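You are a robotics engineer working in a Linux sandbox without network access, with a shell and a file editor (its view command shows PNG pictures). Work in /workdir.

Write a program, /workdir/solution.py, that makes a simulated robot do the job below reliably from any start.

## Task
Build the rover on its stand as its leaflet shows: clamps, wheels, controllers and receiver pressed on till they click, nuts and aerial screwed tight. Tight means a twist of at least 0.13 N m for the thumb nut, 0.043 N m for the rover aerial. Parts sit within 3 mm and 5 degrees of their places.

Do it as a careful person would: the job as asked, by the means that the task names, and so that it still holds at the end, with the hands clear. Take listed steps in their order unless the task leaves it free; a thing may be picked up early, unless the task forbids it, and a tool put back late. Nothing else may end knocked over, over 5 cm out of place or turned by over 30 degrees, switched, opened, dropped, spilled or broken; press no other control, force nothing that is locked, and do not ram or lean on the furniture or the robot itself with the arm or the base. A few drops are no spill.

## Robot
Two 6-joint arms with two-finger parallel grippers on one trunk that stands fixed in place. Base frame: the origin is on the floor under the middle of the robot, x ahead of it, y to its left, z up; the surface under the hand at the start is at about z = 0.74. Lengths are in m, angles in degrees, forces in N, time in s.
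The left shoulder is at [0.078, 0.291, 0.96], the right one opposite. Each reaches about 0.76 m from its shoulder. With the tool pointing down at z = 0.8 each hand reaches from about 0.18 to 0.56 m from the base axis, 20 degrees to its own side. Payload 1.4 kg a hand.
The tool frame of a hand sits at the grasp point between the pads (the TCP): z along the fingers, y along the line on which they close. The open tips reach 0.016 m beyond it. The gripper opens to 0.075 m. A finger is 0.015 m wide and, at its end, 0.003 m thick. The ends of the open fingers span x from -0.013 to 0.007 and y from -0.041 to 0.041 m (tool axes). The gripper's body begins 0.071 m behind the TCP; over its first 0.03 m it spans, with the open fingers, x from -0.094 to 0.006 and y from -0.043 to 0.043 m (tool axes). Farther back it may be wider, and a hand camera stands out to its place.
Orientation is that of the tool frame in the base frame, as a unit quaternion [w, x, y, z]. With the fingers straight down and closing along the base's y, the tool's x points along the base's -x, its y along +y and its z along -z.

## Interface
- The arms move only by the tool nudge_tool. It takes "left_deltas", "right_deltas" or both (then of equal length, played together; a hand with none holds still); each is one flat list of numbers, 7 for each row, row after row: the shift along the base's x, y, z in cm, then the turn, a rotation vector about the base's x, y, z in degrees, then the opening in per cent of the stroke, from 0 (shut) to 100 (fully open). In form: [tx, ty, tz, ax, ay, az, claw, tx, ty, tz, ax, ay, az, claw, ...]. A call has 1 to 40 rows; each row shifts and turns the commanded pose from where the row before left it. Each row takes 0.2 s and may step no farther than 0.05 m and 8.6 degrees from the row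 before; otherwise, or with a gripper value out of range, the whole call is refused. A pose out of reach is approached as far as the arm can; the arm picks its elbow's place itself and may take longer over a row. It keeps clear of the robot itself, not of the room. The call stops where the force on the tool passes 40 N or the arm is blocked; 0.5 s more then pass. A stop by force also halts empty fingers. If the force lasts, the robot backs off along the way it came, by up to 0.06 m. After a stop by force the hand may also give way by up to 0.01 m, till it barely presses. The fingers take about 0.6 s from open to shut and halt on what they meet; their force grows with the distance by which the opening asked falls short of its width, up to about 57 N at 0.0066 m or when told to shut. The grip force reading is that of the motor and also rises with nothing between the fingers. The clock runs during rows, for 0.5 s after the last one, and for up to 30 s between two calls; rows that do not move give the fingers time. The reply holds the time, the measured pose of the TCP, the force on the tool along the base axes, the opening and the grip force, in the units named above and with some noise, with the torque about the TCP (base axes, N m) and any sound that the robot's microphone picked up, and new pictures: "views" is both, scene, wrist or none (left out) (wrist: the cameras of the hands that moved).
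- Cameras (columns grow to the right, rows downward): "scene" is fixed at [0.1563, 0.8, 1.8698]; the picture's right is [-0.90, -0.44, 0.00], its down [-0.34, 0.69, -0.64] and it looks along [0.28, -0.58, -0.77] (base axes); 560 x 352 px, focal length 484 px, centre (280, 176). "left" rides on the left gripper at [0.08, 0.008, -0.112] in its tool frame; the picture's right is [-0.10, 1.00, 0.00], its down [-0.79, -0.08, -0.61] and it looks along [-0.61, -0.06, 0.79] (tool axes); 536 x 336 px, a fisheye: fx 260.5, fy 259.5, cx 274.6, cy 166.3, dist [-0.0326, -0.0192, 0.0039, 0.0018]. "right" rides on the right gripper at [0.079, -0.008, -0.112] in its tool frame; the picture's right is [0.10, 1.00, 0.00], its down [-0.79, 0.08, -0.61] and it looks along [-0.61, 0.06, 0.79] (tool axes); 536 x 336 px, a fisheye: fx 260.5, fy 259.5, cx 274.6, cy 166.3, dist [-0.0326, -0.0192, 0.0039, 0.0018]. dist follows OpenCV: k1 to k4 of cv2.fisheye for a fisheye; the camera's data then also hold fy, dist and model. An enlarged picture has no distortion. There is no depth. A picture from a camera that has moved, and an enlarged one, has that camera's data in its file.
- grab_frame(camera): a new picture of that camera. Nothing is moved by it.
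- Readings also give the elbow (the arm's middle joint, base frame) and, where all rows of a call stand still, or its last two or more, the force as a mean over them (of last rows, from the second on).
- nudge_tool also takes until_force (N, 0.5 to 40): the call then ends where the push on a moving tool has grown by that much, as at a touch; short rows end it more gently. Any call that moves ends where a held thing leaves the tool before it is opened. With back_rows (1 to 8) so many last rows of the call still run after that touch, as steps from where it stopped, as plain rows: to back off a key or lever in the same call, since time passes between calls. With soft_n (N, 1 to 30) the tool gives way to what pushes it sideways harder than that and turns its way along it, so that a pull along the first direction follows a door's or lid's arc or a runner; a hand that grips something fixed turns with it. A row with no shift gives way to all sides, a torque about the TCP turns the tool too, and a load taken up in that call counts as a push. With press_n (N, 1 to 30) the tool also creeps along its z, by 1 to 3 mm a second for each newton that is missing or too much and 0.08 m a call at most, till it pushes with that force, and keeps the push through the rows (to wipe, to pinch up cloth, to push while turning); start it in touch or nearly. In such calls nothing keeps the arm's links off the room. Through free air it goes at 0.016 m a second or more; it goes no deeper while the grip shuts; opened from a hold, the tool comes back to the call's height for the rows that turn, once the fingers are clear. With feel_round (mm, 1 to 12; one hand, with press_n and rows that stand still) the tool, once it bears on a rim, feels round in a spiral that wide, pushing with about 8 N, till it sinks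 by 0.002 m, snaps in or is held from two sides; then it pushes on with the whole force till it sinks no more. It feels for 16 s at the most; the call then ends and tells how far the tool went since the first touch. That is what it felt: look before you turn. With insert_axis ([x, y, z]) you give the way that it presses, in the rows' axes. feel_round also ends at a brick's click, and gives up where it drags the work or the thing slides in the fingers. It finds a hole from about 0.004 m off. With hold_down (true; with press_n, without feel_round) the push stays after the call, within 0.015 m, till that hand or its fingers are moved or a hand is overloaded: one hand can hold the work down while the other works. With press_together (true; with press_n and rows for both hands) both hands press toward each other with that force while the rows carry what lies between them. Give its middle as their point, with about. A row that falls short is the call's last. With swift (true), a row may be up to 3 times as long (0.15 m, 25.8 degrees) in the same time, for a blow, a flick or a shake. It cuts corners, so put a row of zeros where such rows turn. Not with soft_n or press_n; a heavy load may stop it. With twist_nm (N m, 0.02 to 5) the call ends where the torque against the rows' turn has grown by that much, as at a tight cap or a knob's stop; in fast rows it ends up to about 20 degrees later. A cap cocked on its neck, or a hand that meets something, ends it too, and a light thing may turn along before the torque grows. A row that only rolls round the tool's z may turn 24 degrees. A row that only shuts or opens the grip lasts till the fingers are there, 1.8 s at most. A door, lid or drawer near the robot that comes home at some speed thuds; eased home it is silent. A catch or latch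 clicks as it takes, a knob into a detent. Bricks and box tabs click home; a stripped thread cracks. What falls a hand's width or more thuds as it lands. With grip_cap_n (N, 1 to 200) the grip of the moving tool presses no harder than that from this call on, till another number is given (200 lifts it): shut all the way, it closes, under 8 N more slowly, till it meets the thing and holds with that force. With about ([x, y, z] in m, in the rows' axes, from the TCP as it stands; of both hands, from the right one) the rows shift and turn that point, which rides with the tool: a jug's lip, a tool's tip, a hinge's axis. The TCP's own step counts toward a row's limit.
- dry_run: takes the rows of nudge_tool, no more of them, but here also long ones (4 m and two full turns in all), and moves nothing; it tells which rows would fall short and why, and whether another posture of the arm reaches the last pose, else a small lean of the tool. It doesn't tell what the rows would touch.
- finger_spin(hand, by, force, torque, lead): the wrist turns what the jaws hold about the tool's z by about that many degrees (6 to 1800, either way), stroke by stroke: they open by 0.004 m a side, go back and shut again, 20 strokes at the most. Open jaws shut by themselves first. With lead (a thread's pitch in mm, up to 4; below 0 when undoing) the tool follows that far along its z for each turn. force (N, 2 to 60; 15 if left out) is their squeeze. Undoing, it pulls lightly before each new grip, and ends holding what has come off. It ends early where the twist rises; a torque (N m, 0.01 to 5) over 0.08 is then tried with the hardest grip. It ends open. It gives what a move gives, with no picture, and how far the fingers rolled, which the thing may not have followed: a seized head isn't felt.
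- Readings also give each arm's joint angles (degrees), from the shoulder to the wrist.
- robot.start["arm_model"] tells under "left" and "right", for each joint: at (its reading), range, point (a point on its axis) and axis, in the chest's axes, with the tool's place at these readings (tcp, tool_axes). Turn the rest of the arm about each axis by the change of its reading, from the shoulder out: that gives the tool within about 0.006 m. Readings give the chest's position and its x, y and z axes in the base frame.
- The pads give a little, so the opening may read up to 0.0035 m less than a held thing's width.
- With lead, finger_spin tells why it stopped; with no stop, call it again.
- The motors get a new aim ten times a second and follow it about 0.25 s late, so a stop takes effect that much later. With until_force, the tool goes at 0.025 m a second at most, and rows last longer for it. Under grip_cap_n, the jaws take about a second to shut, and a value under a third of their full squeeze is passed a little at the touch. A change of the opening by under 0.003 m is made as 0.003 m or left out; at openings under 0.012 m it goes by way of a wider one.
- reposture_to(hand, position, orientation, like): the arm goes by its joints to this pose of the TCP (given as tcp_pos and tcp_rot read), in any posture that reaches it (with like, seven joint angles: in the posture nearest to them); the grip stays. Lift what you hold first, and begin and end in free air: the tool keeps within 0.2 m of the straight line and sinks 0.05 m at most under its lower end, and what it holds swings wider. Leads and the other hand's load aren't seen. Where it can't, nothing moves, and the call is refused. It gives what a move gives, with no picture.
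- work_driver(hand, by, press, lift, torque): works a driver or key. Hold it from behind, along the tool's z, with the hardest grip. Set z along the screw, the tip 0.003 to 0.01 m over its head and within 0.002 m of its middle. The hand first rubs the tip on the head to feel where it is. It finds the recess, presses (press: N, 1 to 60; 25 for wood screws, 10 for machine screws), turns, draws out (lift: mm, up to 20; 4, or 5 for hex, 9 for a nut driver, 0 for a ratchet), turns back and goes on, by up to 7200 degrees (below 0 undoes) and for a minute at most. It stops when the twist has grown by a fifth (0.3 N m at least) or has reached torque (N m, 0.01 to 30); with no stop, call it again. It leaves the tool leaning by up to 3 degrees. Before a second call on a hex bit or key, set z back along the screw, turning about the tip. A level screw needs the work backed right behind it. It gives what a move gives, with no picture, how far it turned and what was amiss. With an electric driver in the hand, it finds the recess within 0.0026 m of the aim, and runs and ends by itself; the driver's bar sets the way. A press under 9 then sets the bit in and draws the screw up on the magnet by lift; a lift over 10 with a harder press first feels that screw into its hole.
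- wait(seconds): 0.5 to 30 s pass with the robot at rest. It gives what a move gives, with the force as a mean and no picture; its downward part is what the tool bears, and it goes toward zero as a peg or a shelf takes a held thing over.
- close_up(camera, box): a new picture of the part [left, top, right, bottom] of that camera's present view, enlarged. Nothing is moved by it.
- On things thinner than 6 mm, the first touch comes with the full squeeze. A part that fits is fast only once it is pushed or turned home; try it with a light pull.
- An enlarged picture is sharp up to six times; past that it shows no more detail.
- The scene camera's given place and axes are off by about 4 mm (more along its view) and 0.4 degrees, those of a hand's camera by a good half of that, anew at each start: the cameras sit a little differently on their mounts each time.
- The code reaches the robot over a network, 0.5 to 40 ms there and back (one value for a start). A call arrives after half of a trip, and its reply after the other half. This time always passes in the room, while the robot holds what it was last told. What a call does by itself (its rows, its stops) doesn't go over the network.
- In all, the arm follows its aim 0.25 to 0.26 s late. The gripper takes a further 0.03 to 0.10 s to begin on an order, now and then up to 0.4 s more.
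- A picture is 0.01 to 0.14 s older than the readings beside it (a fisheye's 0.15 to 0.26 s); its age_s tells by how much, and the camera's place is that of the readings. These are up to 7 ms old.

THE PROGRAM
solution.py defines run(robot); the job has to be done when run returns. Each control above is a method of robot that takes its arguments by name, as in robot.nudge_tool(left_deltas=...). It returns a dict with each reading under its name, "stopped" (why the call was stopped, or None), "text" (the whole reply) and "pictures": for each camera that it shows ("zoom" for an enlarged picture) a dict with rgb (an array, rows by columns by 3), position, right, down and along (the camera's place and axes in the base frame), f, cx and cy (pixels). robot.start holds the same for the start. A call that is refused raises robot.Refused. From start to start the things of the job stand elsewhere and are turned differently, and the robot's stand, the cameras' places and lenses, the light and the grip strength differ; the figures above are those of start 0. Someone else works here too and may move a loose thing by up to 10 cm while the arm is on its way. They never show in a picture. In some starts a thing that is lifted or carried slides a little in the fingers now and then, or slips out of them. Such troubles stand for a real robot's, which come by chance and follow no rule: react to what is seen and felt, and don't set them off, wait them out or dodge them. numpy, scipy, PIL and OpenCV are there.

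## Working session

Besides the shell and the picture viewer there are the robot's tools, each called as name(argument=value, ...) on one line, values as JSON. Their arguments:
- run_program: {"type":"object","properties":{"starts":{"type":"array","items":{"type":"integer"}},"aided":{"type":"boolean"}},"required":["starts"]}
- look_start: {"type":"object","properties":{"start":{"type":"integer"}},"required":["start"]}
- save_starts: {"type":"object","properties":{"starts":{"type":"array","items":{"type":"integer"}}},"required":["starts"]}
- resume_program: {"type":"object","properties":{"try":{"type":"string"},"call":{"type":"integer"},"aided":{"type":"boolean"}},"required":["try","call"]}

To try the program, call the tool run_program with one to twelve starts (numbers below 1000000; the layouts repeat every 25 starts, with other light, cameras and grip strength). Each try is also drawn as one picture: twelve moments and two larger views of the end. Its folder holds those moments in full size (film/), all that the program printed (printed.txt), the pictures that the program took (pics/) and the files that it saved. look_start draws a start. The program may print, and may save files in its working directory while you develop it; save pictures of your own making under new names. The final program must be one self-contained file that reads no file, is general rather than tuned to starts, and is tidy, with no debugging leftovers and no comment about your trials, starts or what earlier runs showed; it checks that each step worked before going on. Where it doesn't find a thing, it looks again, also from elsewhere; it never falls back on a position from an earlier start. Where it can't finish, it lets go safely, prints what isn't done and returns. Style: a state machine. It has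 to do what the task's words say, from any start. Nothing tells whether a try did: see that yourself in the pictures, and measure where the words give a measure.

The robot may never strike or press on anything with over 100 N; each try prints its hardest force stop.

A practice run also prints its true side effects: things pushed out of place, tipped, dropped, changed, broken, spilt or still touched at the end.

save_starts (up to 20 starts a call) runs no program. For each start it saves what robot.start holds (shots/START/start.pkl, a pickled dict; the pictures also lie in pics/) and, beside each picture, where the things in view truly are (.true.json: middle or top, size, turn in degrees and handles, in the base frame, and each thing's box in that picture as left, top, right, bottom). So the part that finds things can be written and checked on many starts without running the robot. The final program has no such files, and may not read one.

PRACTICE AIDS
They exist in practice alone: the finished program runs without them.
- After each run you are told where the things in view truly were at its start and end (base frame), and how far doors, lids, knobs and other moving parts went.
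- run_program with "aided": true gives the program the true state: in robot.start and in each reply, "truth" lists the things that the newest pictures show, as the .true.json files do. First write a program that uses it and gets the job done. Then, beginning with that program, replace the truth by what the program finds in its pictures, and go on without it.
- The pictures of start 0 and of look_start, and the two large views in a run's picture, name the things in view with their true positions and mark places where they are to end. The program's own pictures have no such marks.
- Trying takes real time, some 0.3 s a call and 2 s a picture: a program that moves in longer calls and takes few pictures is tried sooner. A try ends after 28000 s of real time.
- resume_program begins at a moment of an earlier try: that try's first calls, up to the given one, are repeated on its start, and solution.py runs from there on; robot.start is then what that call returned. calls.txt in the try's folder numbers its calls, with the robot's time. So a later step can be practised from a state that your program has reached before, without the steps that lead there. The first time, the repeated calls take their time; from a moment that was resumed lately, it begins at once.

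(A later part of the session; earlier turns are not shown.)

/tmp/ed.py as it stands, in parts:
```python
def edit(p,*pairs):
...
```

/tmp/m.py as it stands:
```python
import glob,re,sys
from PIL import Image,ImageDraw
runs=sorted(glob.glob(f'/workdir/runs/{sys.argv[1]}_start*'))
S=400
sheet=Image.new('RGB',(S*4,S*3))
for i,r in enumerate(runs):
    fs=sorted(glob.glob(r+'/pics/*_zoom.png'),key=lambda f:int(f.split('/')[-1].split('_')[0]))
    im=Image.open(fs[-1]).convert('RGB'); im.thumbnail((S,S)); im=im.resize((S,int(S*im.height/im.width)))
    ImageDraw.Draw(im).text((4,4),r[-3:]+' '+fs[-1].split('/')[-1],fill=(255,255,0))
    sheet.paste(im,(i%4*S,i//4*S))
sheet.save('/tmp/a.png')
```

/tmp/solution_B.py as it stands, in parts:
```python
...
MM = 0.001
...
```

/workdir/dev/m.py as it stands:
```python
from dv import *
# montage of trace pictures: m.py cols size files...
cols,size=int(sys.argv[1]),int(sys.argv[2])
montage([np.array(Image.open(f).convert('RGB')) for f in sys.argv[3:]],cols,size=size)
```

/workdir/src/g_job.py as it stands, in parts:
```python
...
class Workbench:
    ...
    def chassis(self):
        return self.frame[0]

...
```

```bash
cd /workdir; diff -ru /tmp/src_038 src | head -250
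```

```text
diff -ru /tmp/src_038/e_world.py src/e_world.py
--- /tmp/src_038/e_world.py	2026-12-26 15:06:10.800270961 +0000
+++ src/e_world.py	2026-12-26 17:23:33.978979047 +0000
@@ -135,13 +135,14 @@
 
 
 def overlap(one, two):
-    """Whether two things would stand in each other. A part that is plainly seen may lie partly under the chassis."""
+    """Whether two things would stand in each other. A part that is plainly seen may lie under the chassis."""
     if 'rack' in (one.name, two.name):
         return False
     small, large = sorted((one, two), key=lambda t: np.ptp(SURFACES[t.name], axis=0).prod())
     points, shape = move(inv(large.pose) @ small.pose, SURFACES[small.name]), SURFACES[large.name]
-    share = np.mean(((points > shape.min(0) - MM) & (points < shape.max(0) + MM)).all(1))
-    return share > (0.6 if large.name == 'chassis' and small.merit > 0.5 else 0.12)
+    if large.name == 'chassis' and small.merit > 0.5:
+        return np.any([(points @ s.normals.T < s.offsets).all(1) for s in large.solids], axis=0).mean() > 0.3
+    return ((points > shape.min(0) - MM) & (points < shape.max(0) + MM)).all(1).mean() > 0.12
 
 
 def detect(view, names, known, others, credible):
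diff -ru /tmp/src_038/g_job.py src/g_job.py
--- /tmp/src_038/g_job.py	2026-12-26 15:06:10.800381022 +0000
+++ src/g_job.py	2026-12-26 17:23:33.984783062 +0000
@@ -96,6 +96,12 @@
             move(self.chassis.pose @ nudged(seat.home, d * seat.way), SURFACES[seat.name])
             for seat in earlier if seat.base == 'chassis' and not seat.done for d in (0, 0.02 * (1 - seat.way[2]))])
 
+    def covered(self, thing, way=np.zeros(3)):
+        """Whether the rover overhangs a part from the table, or would after a shift."""
+        rover = np.vstack([move(t.pose, SURFACES[t.name]) for t in self.things if self.chassis in (t, t.parent)])
+        shape = move(thing.pose, SURFACES[thing.name]) + way
+        return thing.rest is not None and cKDTree(rover[:, :2]).query(shape[:, :2])[0].min() < 3 * MM
+
     def bodies(self, view, *without):
         """All that may hide something in a view."""
         back = inv(view.pose)
@@ -309,6 +315,18 @@
             return True
         return not any(station.can_take(self.arms) for station in self.sources([thing], (0, -15, 15), later))
 
+    def way_from_under(self, arm):
+        """The level shift that best takes a gripped part out from under the rover, past all that stands round it."""
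+        around, shape = self.points(), move(arm.load.pose, SURFACES[arm.load.name])[::3]
+        near, ways = cKDTree(around), [d * rz(a)[:, 0] for d in (0.015, 0.03, 0.05, 0.08) for a in range(0, 360, 15)]
+
+        def ease(way):
+            rooms = [min(near.query(shape + k * way)[0].min(), clearance(nudged(arm.pose, k * way), arm.width, around), 4 * MM)
+                     for k in (0.2, 0.4, 0.6, 0.8, 1)]
+            return min(rooms) + np.mean(rooms) - 0.02 * np.linalg.norm(way) + MM * min(arm.room(nudged(arm.pose, way)), 0)
+
+        return max((way for way in ways if not self.covered(arm.load, 0.8 * way)), key=ease, default=np.zeros(3))
+
     def drag_plan(self, arms, thing, probe):
         return best_drag(arms, probe, thing, self.points(thing), self.later_points(thing))
 
diff -ru /tmp/src_038/h_skills.py src/h_skills.py
--- /tmp/src_038/h_skills.py	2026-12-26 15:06:10.802168249 +0000
+++ src/h_skills.py	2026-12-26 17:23:33.991717455 +0000
@@ -240,6 +240,9 @@
         if np.linalg.norm(gap(hold.tool, thing.pose @ tool_in_part)[:3]) > 40:
             raise Trouble(f'the {thing.name} lies otherwise than it seemed')
         self.pinch(arm, hold, thing.pose @ tool_in_part, thing.pose @ likeness, way)
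+        if self.covered(thing):
+            say('   UNDER', self.way_from_under(arm) / MM)  #dev
+            arm.line(nudged(arm.pose, self.way_from_under(arm) + UP * 4 * MM), 0.005, 0)
         arm.line(nudged(arm.pose, UP * 0.015), 0.005, 0)
         arm.line(nudged(arm.pose, UP * 0.03), still=2)
         self.feel_load(arm.look(thing.pose[:3, 3], size_of(thing) + 0.01))
diff -ru /tmp/src_038/i_machine.py src/i_machine.py
--- /tmp/src_038/i_machine.py	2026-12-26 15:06:10.802202822 +0000
+++ src/i_machine.py	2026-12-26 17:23:33.992831589 +0000
@@ -14,7 +14,7 @@
 
     def __init__(self, robot):
         super().__init__(robot)
-        self.state, self.ready, self.visits, self.tidied = 'survey', False, 0, []
+        self.state, self.ready, self.visits, self.tidied, self.stranded = 'survey', False, 0, [], []
         self.seat = self.carry = self.fitting = self.watcher = self.chosen = self.last_seen = None
         self.fastenings = self.searches = self.setbacks = 0
 
@@ -67,7 +67,7 @@
     def do_tidy(self):
         """At the outset and before the wheels go on, doubtful finds are checked and awkward parts are dragged clear."""
         self.visits = self.searches = self.setbacks = 0
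-        parts = [t for name in GRIPS for t in self.loose(name) if t.rest is not None and not t.home]
+        parts = [t for name in GRIPS for t in self.loose(name) if t.rest is not None and not t.home and t not in self.stranded]
         for thing in sorted(parts, key=lambda t: stretch(t.pose[:3, 3])):
             suspect = thing.doubtful or thing.spread > 5 and self.missing()
             if self.tidied.count(thing.name) < 8 and (suspect or self.awkward(thing)):
@@ -125,7 +125,13 @@
     def do_drag(self):
         if self.chosen.spread > 3:
             return 'plan' if self.inspect(self.chosen) else self.forget(self.chosen)
-        return self.forget(self.chosen) if self.drag(self.arms, self.chosen, Probe()) else 'rake'
+        if self.drag(self.arms, self.chosen, Probe()):
+            return self.forget(self.chosen)
+        if not self.covered(self.chosen):
+            return 'rake'
+        print(f'The {self.chosen.name} lies under the rover, where no finger gets to it.')
+        self.stranded.append(self.chosen)
+        return 'tidy' if not self.seat else self.forget(self.chosen) if self.searches < 2 else 'finish'
 
     def do_rake(self):
         """A part that no finger gets to is dragged with the tyre of a wheel, which is then put back."""
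```

```bash
cd /workdir; python /tmp/m.py 039; cp /tmp/a.png /tmp/a039_aerial.png; ls runs | tail -14; cat /tmp/t20.py; echo ------; cat /tmp/t21.py; echo -----; cat dev/full.py; cat dev/build.py
```

```text
038_start310
038_start311
039_start312
039_start313
039_start314
039_start315
039_start316
039_start317
039_start318
039_start319
039_start320
039_start321
039_start322
039_start323
exec(open('/tmp/q.py').read())
import time,json
def setup(run,s,call,state,name,old,new,yaw=None):
    w=ck(run,s,call,state)
    t=min(w.loose(name),key=lambda t:np.linalg.norm(t.pose[:2,3]-old))
    M=t.pose.copy(); M[:2,3]+=np.array(new)-np.array(old); t.put(M); t.spread=2
    return w,t
def report(w,t,seat):
    print(t.name,(t.pose-w.chassis.pose)[:3,3]/MM, 'share', np.mean([1]))
    print(' overlap',[(o.name) for o in w.things if o is not t and overlap(t,o)],'merit',t.merit)
    t0=time.time(); r=w.route([t],seat); print(' route',r and (r.arm.hand,r.staged,r.cost,np.degrees(np.arccos(-r.take.tool[2,2]))),round(time.time()-t0,1))
    t0=time.time(); p=w.drag_plan(w.arms,t,Probe()); print(' drag',p and (p[0].hand,p[2],(p[1][-1]-p[1][0])[:3,3]/MM,np.degrees(np.arccos(-p[1][0][2,2]))),round(time.time()-t0,1))
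if __name__=='__main__':
    w,t=setup('036',112,268,'check','clamp',(0.409,-0.126),(0.467,-0.078)); report(w,t,w.seats[5])
    w,t=setup('036',118,58,'tidy','controller',(0.474,0.015),(0.499,-0.036)); report(w,t,w.seats[5]) if 0 else None
    print((t.pose-w.chassis.pose)[:3,3]/MM, w.awkward(t))
    t0=time.time(); p=w.drag_plan(w.arms,t,Probe()); print(' drag',p and (p[0].hand,p[2],(p[1][-1]-p[1][0])[:3,3]/MM,np.degrees(np.arccos(-p[1][0][2,2]))),round(time.time()-t0,1))
    print([s.can_take(w.arms) for s in w.sources([t],(0,-15,15,-30,30))])
------
exec(open('/tmp/q.py').read())
import time,json
from PIL import Image
def load(r,n,w):
    f=f'/workdir/runs/{r}/pics/{n:03d}_zoom'; d=json.load(open(f+'.json')); d['rgb']=np.array(Image.open(f+'.png').convert('RGB'))
    v=view_of(d); scene=d['position'][2]>1.5
    if not scene:
        fit=locate(v,w.chassis.solids,inv(v.pose)@w.chassis.pose,doubt([3,3,3,12,12,8]),w.bodies(v,w.chassis) if 0 else [],250)
        v.pose=w.chassis.pose@inv(fit.pose); print(n,'chassis',round(fit.found,2))
    return v
def probe(w,v,name,true):
    others=w.bodies(v)
    for (paint,spot,*areas),rest in itertools.product(KINDS[name].signs,KINDS[name].rests):
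        spot=np.array(spot)*MM
        for point in blobs(v,paint,TABLE+move(rest,spot)[2],(5,areas[1]),others):
            if np.linalg.norm(point[:2]-true)<0.06:
                t=Thing(name,*recognise(v,name,rest,spot,point,others),rest)
                print('  ',paint,'blob',(point[:2]-true)/MM,'fit',(t.pose[:2,3]-true)/MM,round(heading(t.pose[:,0])),'merit',round(t.merit,2),'overlap',[o.name for o in w.things if overlap(t,o)])
    print('   detect',[(t.name,(t.pose[:2,3]-true)/MM,round(t.merit,2)) for t in detect(v,[name],w.things,others,w.credible)])
if __name__=='__main__':
    w=ck('036',112,268,'check'); t=min(w.loose('clamp'),key=lambda t:np.linalg.norm(t.pose[:2,3]-(0.409,-0.126))); w.things.remove(t)
    for n in (330,343,345,348,369,470,472):
        try: probe(w,load('039_start312',n,w),'clamp',np.array([0.467,-0.078]))
        except FileNotFoundError: pass
    w=ck('036',118,58,'tidy'); t=min(w.loose('controller'),key=lambda t:np.linalg.norm(t.pose[:2,3]-(0.474,0.015))); w.things.remove(t)
    for n in (91,135,178):
        probe(w,load('039_start318',n,w),'controller',np.array([0.499,-0.036]))
-----
import sys; sys.path.insert(0,'/workdir/dev')
from harness import *
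from i_machine import *
ONLY={}
def run(robot):
    choose,finish=Builder.do_choose,Builder.do_finish
    def do_choose(self):
        for i,s in enumerate(self.seats): s.done|=i not in ONLY.get(start_no()%25,range(18))
        return choose(self)
    def do_finish(self):
        if self.seat and not self.seat.done and self.seat.name!='deck':
            say('SKIPPED',self.seats.index(self.seat),self.seat.name); print('SKIPPED',self.seats.index(self.seat),self.seat.name)
            self.seat.done=True; self.visits=self.setbacks=0
            if any(a.load for a in self.arms): finish(self)
            return 'choose'
        return finish(self)
    Builder.do_choose,Builder.do_finish=do_choose,do_finish
    begin(robot,Builder).run()
import glob,re,sys
parts=[]
for f in sorted(glob.glob('/workdir/src/[a-z]_*.py')):
    parts.append(''.join(l for l in open(f) if not l.rstrip().endswith('#dev')).strip('\n'))
open(sys.argv[1],'w').write('\n\n\n'.join(parts)+'\n')
```

View /tmp/a039_aerial.png

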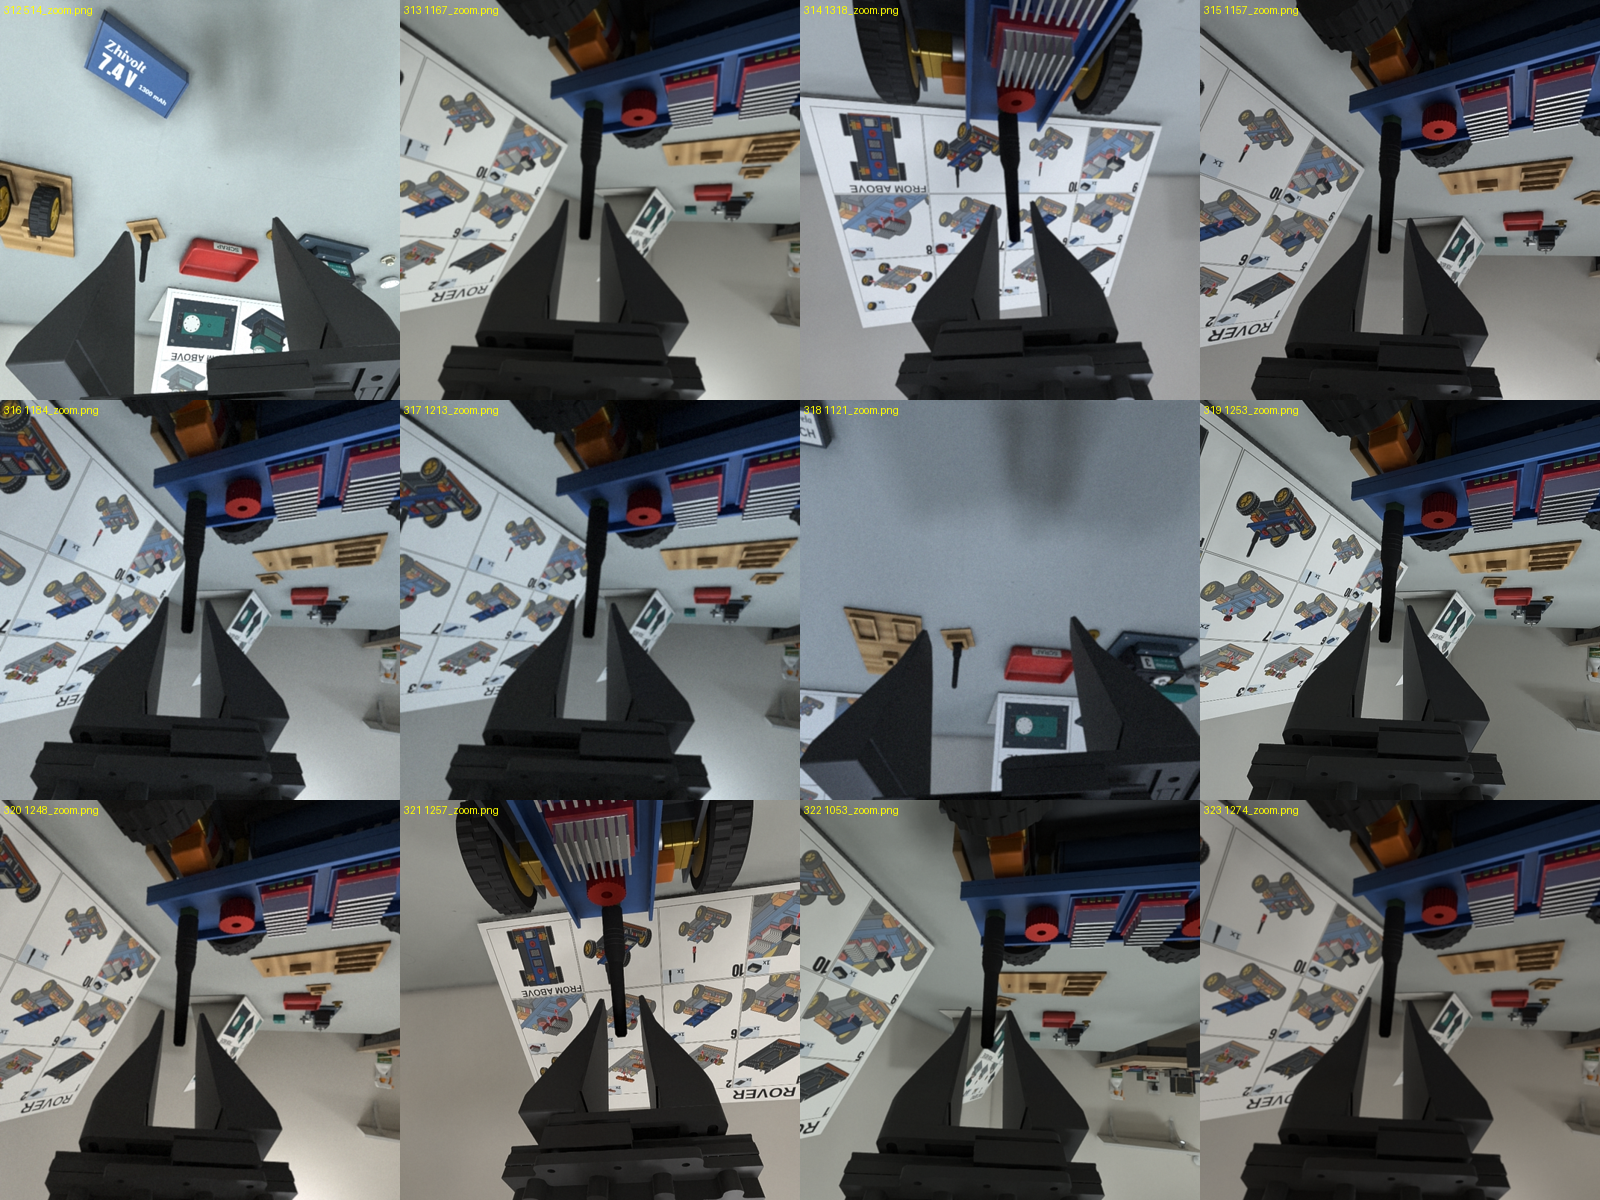

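```bash
cd /workdir; sed -n 95,260p src/e_world.py; cat src/i_machine.py
```

```text
    mask = cv2.morphologyEx(mask, cv2.MORPH_CLOSE, brush)
    if paint in ('any', 'black', 'dark'):
        mask = cv2.morphologyEx(mask, cv2.MORPH_OPEN, brush)
    _, _, stats, middles = cv2.connectedComponentsWithStats(mask)
    for pixels, uv in zip(stats[1:, 4], middles[1:]):
        point, right, below = view.ground(uv + [(0, 0), (1, 0), (0, 1)], height)
        area = pixels * abs(np.cross(right - point, below - point)[2]) / MM ** 2
        if areas[0] < area < areas[1] and within_reach(point):
            yield point


def likelihood(view, solids, fit, others):
    """How surely a fit shows the thing (0 to 1), going by its edges, its paints and how much of it is in sight."""
    shown = len(patches(view, solids, fit.pose, others)[1]) / max(len(patches(view, solids, fit.pose)[1]), 1)
    paint = max(paint_match(view, solids, fit.pose, others), 0.6 * fit.found ** 2)
    return fit.found * paint * min(1.0, 0.3 + 1.4 * shown)


def recognise(view, name, rest, spot, point, others):
    """The best pose of a kind of thing that lies with its spot at point, and the merit of the fit."""
    sort, solids, back = KINDS[name], with_contents(name), inv(view.pose)
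    size = np.linalg.norm(SURFACES[name] - spot, axis=1).max()
    scale = view.f / move(back, point)[2]
    reach = (0.009 + 0.2 * size) * scale
    view = view.crop(view.pixel(move(back, point)), reach + (size + 0.03) * scale)
    cell, finds = int(np.clip(round(size * scale / 20), 1, 4)), []
    for yaw in np.arange(0, sort.period, 10 if size > 0.05 else 15):
        M = pose(rz(yaw)) @ rest
        M[:3, 3] = point - M[:3, :3] @ spot
        edges, faces = outline(view, solids, back @ M, others, 100), patches(view, solids, back @ M, others, 70)
        if len(edges[0]) >= 12:
            step, score = slide(view, back @ M, edges, faces, cell, reach)
            M[:3, 3] += view.ground(view.pixel(move(back, point)) + step, point[2]) - point
            finds.append((score, M))
    best = (np.eye(4), 0.0)
    for _, M in sorted(finds, key=lambda f: -f[0])[:3]:
        fit = snap(view, solids, back @ M, back @ M, doubt([0.5, 0.5, 8, 6, 6, 0.5], level(M)), others,
                   (3 * cell + 2, 2 * cell + 2, cell + 2, 3, 3, 2, 2))
        best = max(best, (view.pose @ fit.pose, likelihood(view, solids, fit, others)), key=lambda b: b[1])
    return best


def overlap(one, two):
    """Whether two things would stand in each other. A part that is plainly seen may lie under the chassis."""
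    if 'rack' in (one.name, two.name):
        return False
    small, large = sorted((one, two), key=lambda t: np.ptp(SURFACES[t.name], axis=0).prod())
    points, shape = move(inv(large.pose) @ small.pose, SURFACES[small.name]), SURFACES[large.name]
    if large.name == 'chassis' and small.merit > 0.5:
        return np.any([(points @ s.normals.T < s.offsets).all(1) for s in large.solids], axis=0).mean() > 0.3
    return ((points > shape.min(0) - MM) & (points < shape.max(0) + MM)).all(1).mean() > 0.12


def detect(view, names, known, others, credible):
    """The credible things of these kinds that a view shows beside the known ones, best first; others may hide them."""
    finds, things = [], []
    for name in names:
        for (paint, spot, *areas), rest in itertools.product(KINDS[name].signs, KINDS[name].rests):
            spot = np.array(spot) * MM
            finds += [Thing(name, *recognise(view, name, rest, spot, point, others), rest)
                      for point in blobs(view, paint, TABLE + move(rest, spot)[2], areas, others)]
    for thing in sorted(finds, key=lambda t: -t.merit):
        wanted = sum(t.name == thing.name for t in known + things) < KINDS[thing.name].count
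        if wanted and credible(thing) and not any(overlap(thing, t) for t in known + things):
            things.append(thing)
    return things


def overview(robot):
    """The work area as the scene camera sees it, pieced together from enlarged pictures."""
    whole = view_of(robot.start['pictures']['scene'])
    corners = np.array([(x, y, TABLE) for x in WORK_AREA[:, 0] for y in WORK_AREA[:, 1]])
    corners = move(inv(whole.pose), corners)
    uv = whole.pixel(corners)
    low, high = np.maximum(uv.min(0), 0).astype(int), np.minimum(uv.max(0), whole.size).astype(int)
    zoom = corners[:, 2].mean() / whole.f / (0.9 * MM)
    tile, area = (whole.size / zoom).astype(int), cv2.convexHull(uv.astype(np.float32))
    centre = (whole.centre - low) * zoom
    size = tuple(int(v) for v in (high - low) * zoom)
    rgb = np.zeros(size[::-1] + (3,), np.uint8)
    starts = [np.linspace(a, b - t, int((b - a - t) / (t - 4)) + 2).astype(int) for a, b, t in zip(low, high, tile)]
    for corner in itertools.product(*starts):
        frame = (corner + tile * np.array([(0, 0), (1, 0), (1, 1), (0, 1)])).astype(np.float32)
        if cv2.intersectConvexConvex(area, frame)[0] > 0.05 * np.prod(tile):
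            picture = robot.close_up(camera='scene', box=[int(v) for v in (*frame[0], *frame[2])])['pictures']['zoom']
            k = whole.f * zoom / picture['f']
            warp = np.array([[k, 0, centre[0] - k * picture['cx']], [0, k, centre[1] - k * picture['cy']]])
            cv2.warpAffine(np.ascontiguousarray(picture['rgb']), warp, size, rgb, borderMode=cv2.BORDER_TRANSPARENT)
    return View(rgb, whole.f * zoom, centre, whole.pose)
from h_skills import *  #dev


# ---------------------------------------------------------------- the state machine

MOST_STATES_A_STEP = 60
MOST_SETBACKS_A_STEP = 8
MOST_FASTENINGS = 4
FASTENABLE = {'screw': (4.5, 90), 'click': (2.8, 6.5), 'poke': (10, 18)}  # how far aside (mm) and aslant a part may sit


class Builder(Handler):
    """Each state is a method that does one stage of the work and returns the name of the next state."""

    def __init__(self, robot):
        super().__init__(robot)
        self.state, self.ready, self.visits, self.tidied, self.stranded = 'survey', False, 0, [], []
        self.seat = self.carry = self.fitting = self.watcher = self.chosen = self.last_seen = None
        self.fastenings = self.searches = self.setbacks = 0

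    @property
    def mishaps(self):
        return Trouble, self.robot.Refused, ValueError, IndexError, ArithmeticError, cv2.error

    def run(self):
        while self.state != 'end':
            self.visits += 1
            if self.visits > MOST_STATES_A_STEP or self.setbacks > MOST_SETBACKS_A_STEP:
                self.state = 'finish'
            say('STATE', self.state, self.seat and self.seats.index(self.seat), self.seat and self.seat.name); checkpoint(self, self.state)  #dev
            try:
                self.state = getattr(self, 'do_' + self.state)()
            except self.mishaps as trouble:
                say('TROUBLE', trouble, '' if isinstance(trouble, Trouble) else 'CRASH' + __import__('traceback').format_exc())  #dev
                print(f'Setback: {trouble}')
                self.setbacks += 1
                self.state = 'recover'
        undone = [seat.name for seat in self.seats if not seat.done]
        print('Not done: ' + ', '.join(undone) if undone else 'The rover is built.')

    def forget(self, thing):
        """Has a part looked for anew, along with the rack or holder that it stood in."""
        gone = [t for t in self.things if t is thing or thing.home and t.parent is None and thing.home in (t, t.home)]
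        self.things = [t for t in self.things if t not in gone]
        self.refuted += [t for t in gone if t.doubtful]
        self.last_seen, self.chosen = thing.pose[:3, 3], None
        return 'search'

    def do_survey(self):
        for choice in range(2):
            if not self.frame:
                self.look_from_above(choice)
        for y in (0, 0.1, -0.1):
            if not self.frame:
                self.look_round(BENCH_MIDDLE + (0, y))
                self.things = self.frame[:]  # an uncalibrated hand places the rest too roughly
        return 'calibrate' if self.frame else 'finish'

    def do_calibrate(self):
        for arm in self.arms:
            if len(arm.calibration.sights) < 4 and self.calibrate(arm) < 4 and self.calibrate(arm) < 2:
                return 'finish'
        self.sweep(KINDS)
        self.ready = True
        return 'tidy'

    def do_tidy(self):
        """At the outset and before the wheels go on, doubtful finds are checked and awkward parts are dragged clear."""
        self.visits = self.searches = self.setbacks = 0
        parts = [t for name in GRIPS for t in self.loose(name) if t.rest is not None and not t.home and t not in self.stranded]
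        for thing in sorted(parts, key=lambda t: stretch(t.pose[:3, 3])):
            suspect = thing.doubtful or thing.spread > 5 and self.missing()
            if self.tidied.count(thing.name) < 8 and (suspect or self.awkward(thing)):
                self.tidied.append(thing.name)
                self.chosen = thing
                return 'drag'
        return 'choose'

    def do_choose(self):
        last, self.seat = self.seat, next((seat for seat in self.seats if not seat.done), None)
        if last and self.seat and (last.name, self.seat.name) == ('clamp', 'wheel'):
            self.seat, self.tidied = None, []
            return 'tidy'
        self.visits = self.fastenings = self.searches = self.setbacks = 0
        self.chosen = None
        for arm in self.arms:
            arm.tried = []
        return 'plan' if self.seat else 'finish'

    def do_search(self):
        names = [self.seat.name] if self.seat else self.missing()
        if self.last_seen is not None:
            self.look_round(self.last_seen)
        self.last_seen, self.searches = None, self.searches + 1
        if self.searches % 2 == 0:
            self.sweep(names)
        if {*names, *CONTENTS} & set(self.missing()):
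            self.look_from_above(self.searches - 1)
        self.sweep(names)
        return 'plan' if not self.seat or self.loose(self.seat.name) else 'finish'

    def do_plan(self):
        if not self.seat:
            return 'tidy'
        parts = self.stuck(self.seat.name) or self.loose(self.seat.name)
        if not parts:
            return 'search'
        this_side = [t for t in parts if (t.pose - self.chassis.pose)[1, 3] * self.seat.way[1] > 0]
        choices = [[self.chosen] if self.chosen else [], this_side, parts]
        self.carry = next(filter(None, (self.route(choice, self.seat) for choice in choices if choice)), None)
        if not self.carry:
            self.chosen = min(parts, key=lambda t: stretch(t.pose[:3, 3]))
            lying = all(t.rest is not None and not t.home for t in parts)
            if lying and any(target.can_take(self.arms) for target in self.targets(self.seat)):
                return 'drag'
            return self.forget(self.chosen) if self.searches < 2 else 'finish'
        thing, inspected = self.carry.take.thing, self.carry.take.thing is self.chosen
        say('   ROUTE', self.carry.arm.hand, self.carry.take.width / MM, 'staged' if self.carry.staged else '', self.carry.cost, thing.pose[:3, 3] / MM)  #dev
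        self.chosen = thing
        return 'take' if inspected and thing.spread < 3 else 'inspect'

    def do_inspect(self):
        return 'plan' if self.inspect(self.chosen, self.carry) else self.forget(self.chosen)

    def do_drag(self):
        if self.chosen.spread > 3:
            return 'plan' if self.inspect(self.chosen) else self.forget(self.chosen)
        if self.drag(self.arms, self.chosen, Probe()):
            return self.forget(self.chosen)
        if not self.covered(self.chosen):
            return 'rake'
        print(f'The {self.chosen.name} lies under the rover, where no finger gets to it.')
        self.stranded.append(self.chosen)
        return 'tidy' if not self.seat else self.forget(self.chosen) if self.searches < 2 else 'finish'

    def do_rake(self):
        """A part that no finger gets to is dragged with the tyre of a wheel, which is then put back."""
        self.carry = self.rake_for(self.chosen)
        arm, hold = self.carry.arm, self.carry.take
        if hold.thing.spread > 3:
            return 'rake' if self.inspect(hold.thing, self.carry) else self.forget(hold.thing)
        if not self.take(arm, hold):
            return self.forget(hold.thing)
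        self.drag([arm], self.chosen, Probe(arm.load.local))
        self.lay_down(arm, hold)
        return self.forget(self.chosen)

    def do_take(self):
        if self.take(self.carry.arm, self.carry.take):
            return 'stage' if self.carry.staged else 'fit'
        if self.chosen.rest is not None:
            return self.forget(self.chosen)
        self.chosen.spread = 5.0
        return 'plan'

    def do_stage(self):
        self.lay_down(self.carry.arm, self.carry.leave)
        self.chosen.home, self.chosen.rest = None, KINDS[self.chosen.name].rests[0]
        return 'plan'

    def do_fit(self):
        arm, seat = self.carry.arm, self.seat
        self.fitting = fitting = Fitting(arm, seat, self.carry.leave, self.base_of(seat).pose)
        arm.clicked = False
        self.insert(fitting)
        if seat.name == 'wheel':
            arm.sag = arm.sag * (1, 0, 1) - MM * fitting.way
        seat.thing, seat.fast, self.watcher, self.fitting = arm.load, arm.clicked or seat.finish == 'rest', arm, None
        arm.tried = []
        self.let_go(arm, self.carry.leave.opening, self.chassis)
        return 'check'

    def do_check(self):
        seat, thing = self.seat, self.seat.thing
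        misfit = self.misfit(seat, self.watcher)
        most_aside, most_lean = FASTENABLE.get(seat.finish, (10, 90))
        if not misfit or misfit[1] > min(most_aside, 3.5) or not seat.fast and (self.fastenings or misfit[2] > most_lean):
            misfit = self.second_look(seat) or misfit
        locked, spent = seat.fast and seat.finish != 'rest', self.fastenings == MOST_FASTENINGS
        if not misfit and not locked:
            seat.thing = None
            return self.forget(thing)
        proud, aside, lean = misfit or (0, 0, 0)
        slack = 1.8 if locked or seat.fast and spent else 1 if seat.fast else 0.7 * spent
        if max(abs(proud) / 2.4, aside / 2.6, lean / 4.5) < slack:
            return 'accept'
        if proud < 18 and (locked or aside < most_aside and lean < most_lean) and not spent:
            return 'fasten'
        if locked:
            return 'finish'
        thing.put(thing.pose)
        thing.home, thing.rest, thing.spread = None, None, 5.0
        seat.thing, self.chosen, self.fastenings = None, thing, 0
        return 'plan'

    def do_accept(self):
        seat = self.seat
        print(f'The {seat.name} is in its place' + ('.' if seat.fast else ', but it was not felt or heard to go home.'))
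        seat.thing.put(self.base_of(seat).pose @ seat.home, self.chassis)
        seat.done = True
        self.frame += [seat.thing] if seat.name == 'deck' else []
        return 'choose'

    def do_fasten(self):
        seat = self.seat
        self.fastenings += 1
        if seat.finish == 'screw':
            self.watcher, seat.fast = self.screw(seat)
        elif seat.finish == 'squeeze' and self.fastenings != 3:
            self.watcher = self.squeeze(seat)
        else:
            self.watcher = self.poke(seat, (2, 4) if seat.finish == 'rest' else PRESSES)
        seat.fast |= seat.finish != 'screw' and self.watcher.clicked
        return 'check'

    def do_recover(self):
        """Frees the hands: a part that is still held goes back to where it was taken, or to its staging place."""
        if not self.ready:
            return 'survey'
        arm, fitting, self.fitting = self.carry and self.carry.arm, self.fitting, None
        if arm and arm.load:
            thing = arm.load
            arm.send([], 3)
            if arm.width < 0.55 * self.carry.take.width:
                thing.put(thing.pose)
                arm.load, thing.home = None, None
                self.back_off()
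                return self.forget(thing)
            if fitting and fitting.height() < self.seat.rim + 0.004:
                arm.line(nudged(arm.pose, fitting.way * (self.seat.rim + 0.006 - fitting.height())), 0.005)
            if self.carry.staged:
                return 'stage'
            self.lay_down(arm, self.carry.take)
        else:
            self.back_off()
        return 'check' if self.seat and self.seat.thing else 'plan'

    def back_off(self):
        for arm in self.arms:
            if arm.pose[2, 3] < TABLE + 0.12 and not arm.load:
                arm.open_to(min(arm.width + 0.008, STROKE))
                arm.line(nudged(arm.pose, HOVER * way_out(arm.pose)), 0.008, 2)

    def do_finish(self):
        """Lays down what is still held and takes the hands clear."""
        for arm in self.arms * 3:
            with contextlib.suppress(*self.mishaps):
                if arm.load:
                    self.lay_down(arm, self.carry.leave if self.carry.staged else self.carry.take)
                self.back_off()
                self.park(arm)
        return 'end'


def run(robot):
    Builder(robot).run()
```

```bash
cd /workdir/dev; cat > /tmp/e4.py <<'EOF'
from ed import edit
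edit('e_world.py',
("""    \"\"\"Whether two things would stand in each other. A part that is plainly seen may lie under the chassis.\"\"\"
""","""    \"\"\"Whether two things would stand in each other.

    A part that is plainly seen may lie under the chassis; a dark one only in part, since shadows look like it.
    \"\"\"
"""),
("""    if large.name == 'chassis' and small.merit > 0.5:
        return np.any([(points @ s.normals.T < s.offsets).all(1) for s in large.solids], axis=0).mean() > 0.3
    return ((points > shape.min(0) - MM) & (points < shape.max(0) + MM)).all(1).mean() > 0.12
""","""    share = np.mean(((points > shape.min(0) - MM) & (points < shape.max(0) + MM)).all(1))
    if large.name != 'chassis' or small.merit <= 0.5:
        return share > 0.12
    inside = np.any([(points @ s.normals.T < s.offsets).all(1) for s in large.solids], axis=0)
    return share > 0.6 and (small.name in ('aerial', 'receiver') or inside.mean() > 0.3)
"""))
EOF
PYTHONPATH=. python /tmp/e4.py; cd /workdir; cat /tmp/q.py; time python /tmp/t21.py 2>&1 | tail -60
```

```text
import sys; sys.path.insert(0,'/workdir/dev')
from plan import *
np.set_printoptions(precision=1,suppress=True,linewidth=170)
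def ck(run,s,call,state='*'):
    f=sorted(glob.glob(f'/workdir/runs/{run}_start{s}/ck/{call:04d}_{state}.pkl'))[-1]; return pickle.load(open(f,'rb'))
330 chassis 0.6
   orange blob [-2.3 -0.3] fit [-2.7 -4.9] 168 merit 0.64 overlap []
   orange blob [-4.1 34.9] fit [-1.2 15.9] -4 merit 0.2 overlap ['chassis']
   detect [('clamp', array([-2.7, -4.9]), 0.64)]
343 chassis 0.53
   orange blob [-1.  0.] fit [-2.3 -4.7] 168 merit 0.66 overlap []
   orange blob [-2.5 33.1] fit [-1.4 12.6] 4 merit 0.27 overlap ['chassis']
   orange blob [ 9.5 49.3] fit [-467.   78.] 0 merit 0.0 overlap []
   detect [('clamp', array([-2.3, -4.7]), 0.66)]
345 chassis 0.65
   orange blob [-5.4 -0.6] fit [-1.1  3.5] -13 merit 0.82 overlap []
   orange blob [-9.1 30.4] fit [14.3 40.7] -102 merit 0.23 overlap ['chassis']
   orange blob [-11.   41.6] fit [-0.9 34. ] 84 merit 0.22 overlap ['chassis']
   detect [('clamp', array([-1.1,  3.5]), 0.82)]
348 chassis 0.73
   detect []
369 chassis 0.71
   orange blob [-24.2   3.6] fit [-9.2  6.2] -12 merit 0.45 overlap ['chassis']
   orange blob [-8.7 44.8] fit [-6.9 24.3] 25 merit 0.17 overlap ['chassis']
   detect [('clamp', array([192.2, 319.4]), 0.8)]
470 chassis 0.55
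   orange blob [-0.7  0.2] fit [-2.1 -4.4] 168 merit 0.66 overlap []
   orange blob [-5.1 35.5] fit [-1.1 16.7] -4 merit 0.26 overlap ['chassis']
   orange blob [ 4.7 31.2] fit [-1.8  8.5] -2 merit 0.28 overlap ['chassis']
   detect [('clamp', array([-2.1, -4.4]), 0.66)]
472 chassis 0.65
   orange blob [-5.6 -0.3] fit [-1.3  3.8] -13 merit 0.83 overlap []
   orange blob [-11.4  38.2] fit [ 1.3 31.7] -89 merit 0.18 overlap ['chassis']
   detect [('clamp', array([-1.3,  3.8]), 0.83)]
91 chassis 0.55
   red blob [-9.3  2.4] fit [-4.2 -6.3] 98 merit 0.46 overlap ['chassis']
   detect []
135 chassis 0.71
   red blob [-7.5  5.2] fit [-3.7 -7.9] 90 merit 0.63 overlap []
   detect [('controller', array([-3.7, -7.9]), 0.63)]
178 chassis 0.59
   red blob [-6.9  3.7] fit [-1.6 -2.6] -1 merit 0.56 overlap []
   detect [('controller', array([-1.6, -2.6]), 0.56)]
real	0m27.709s
user	0m31.234s
sys	0m0.374s
```

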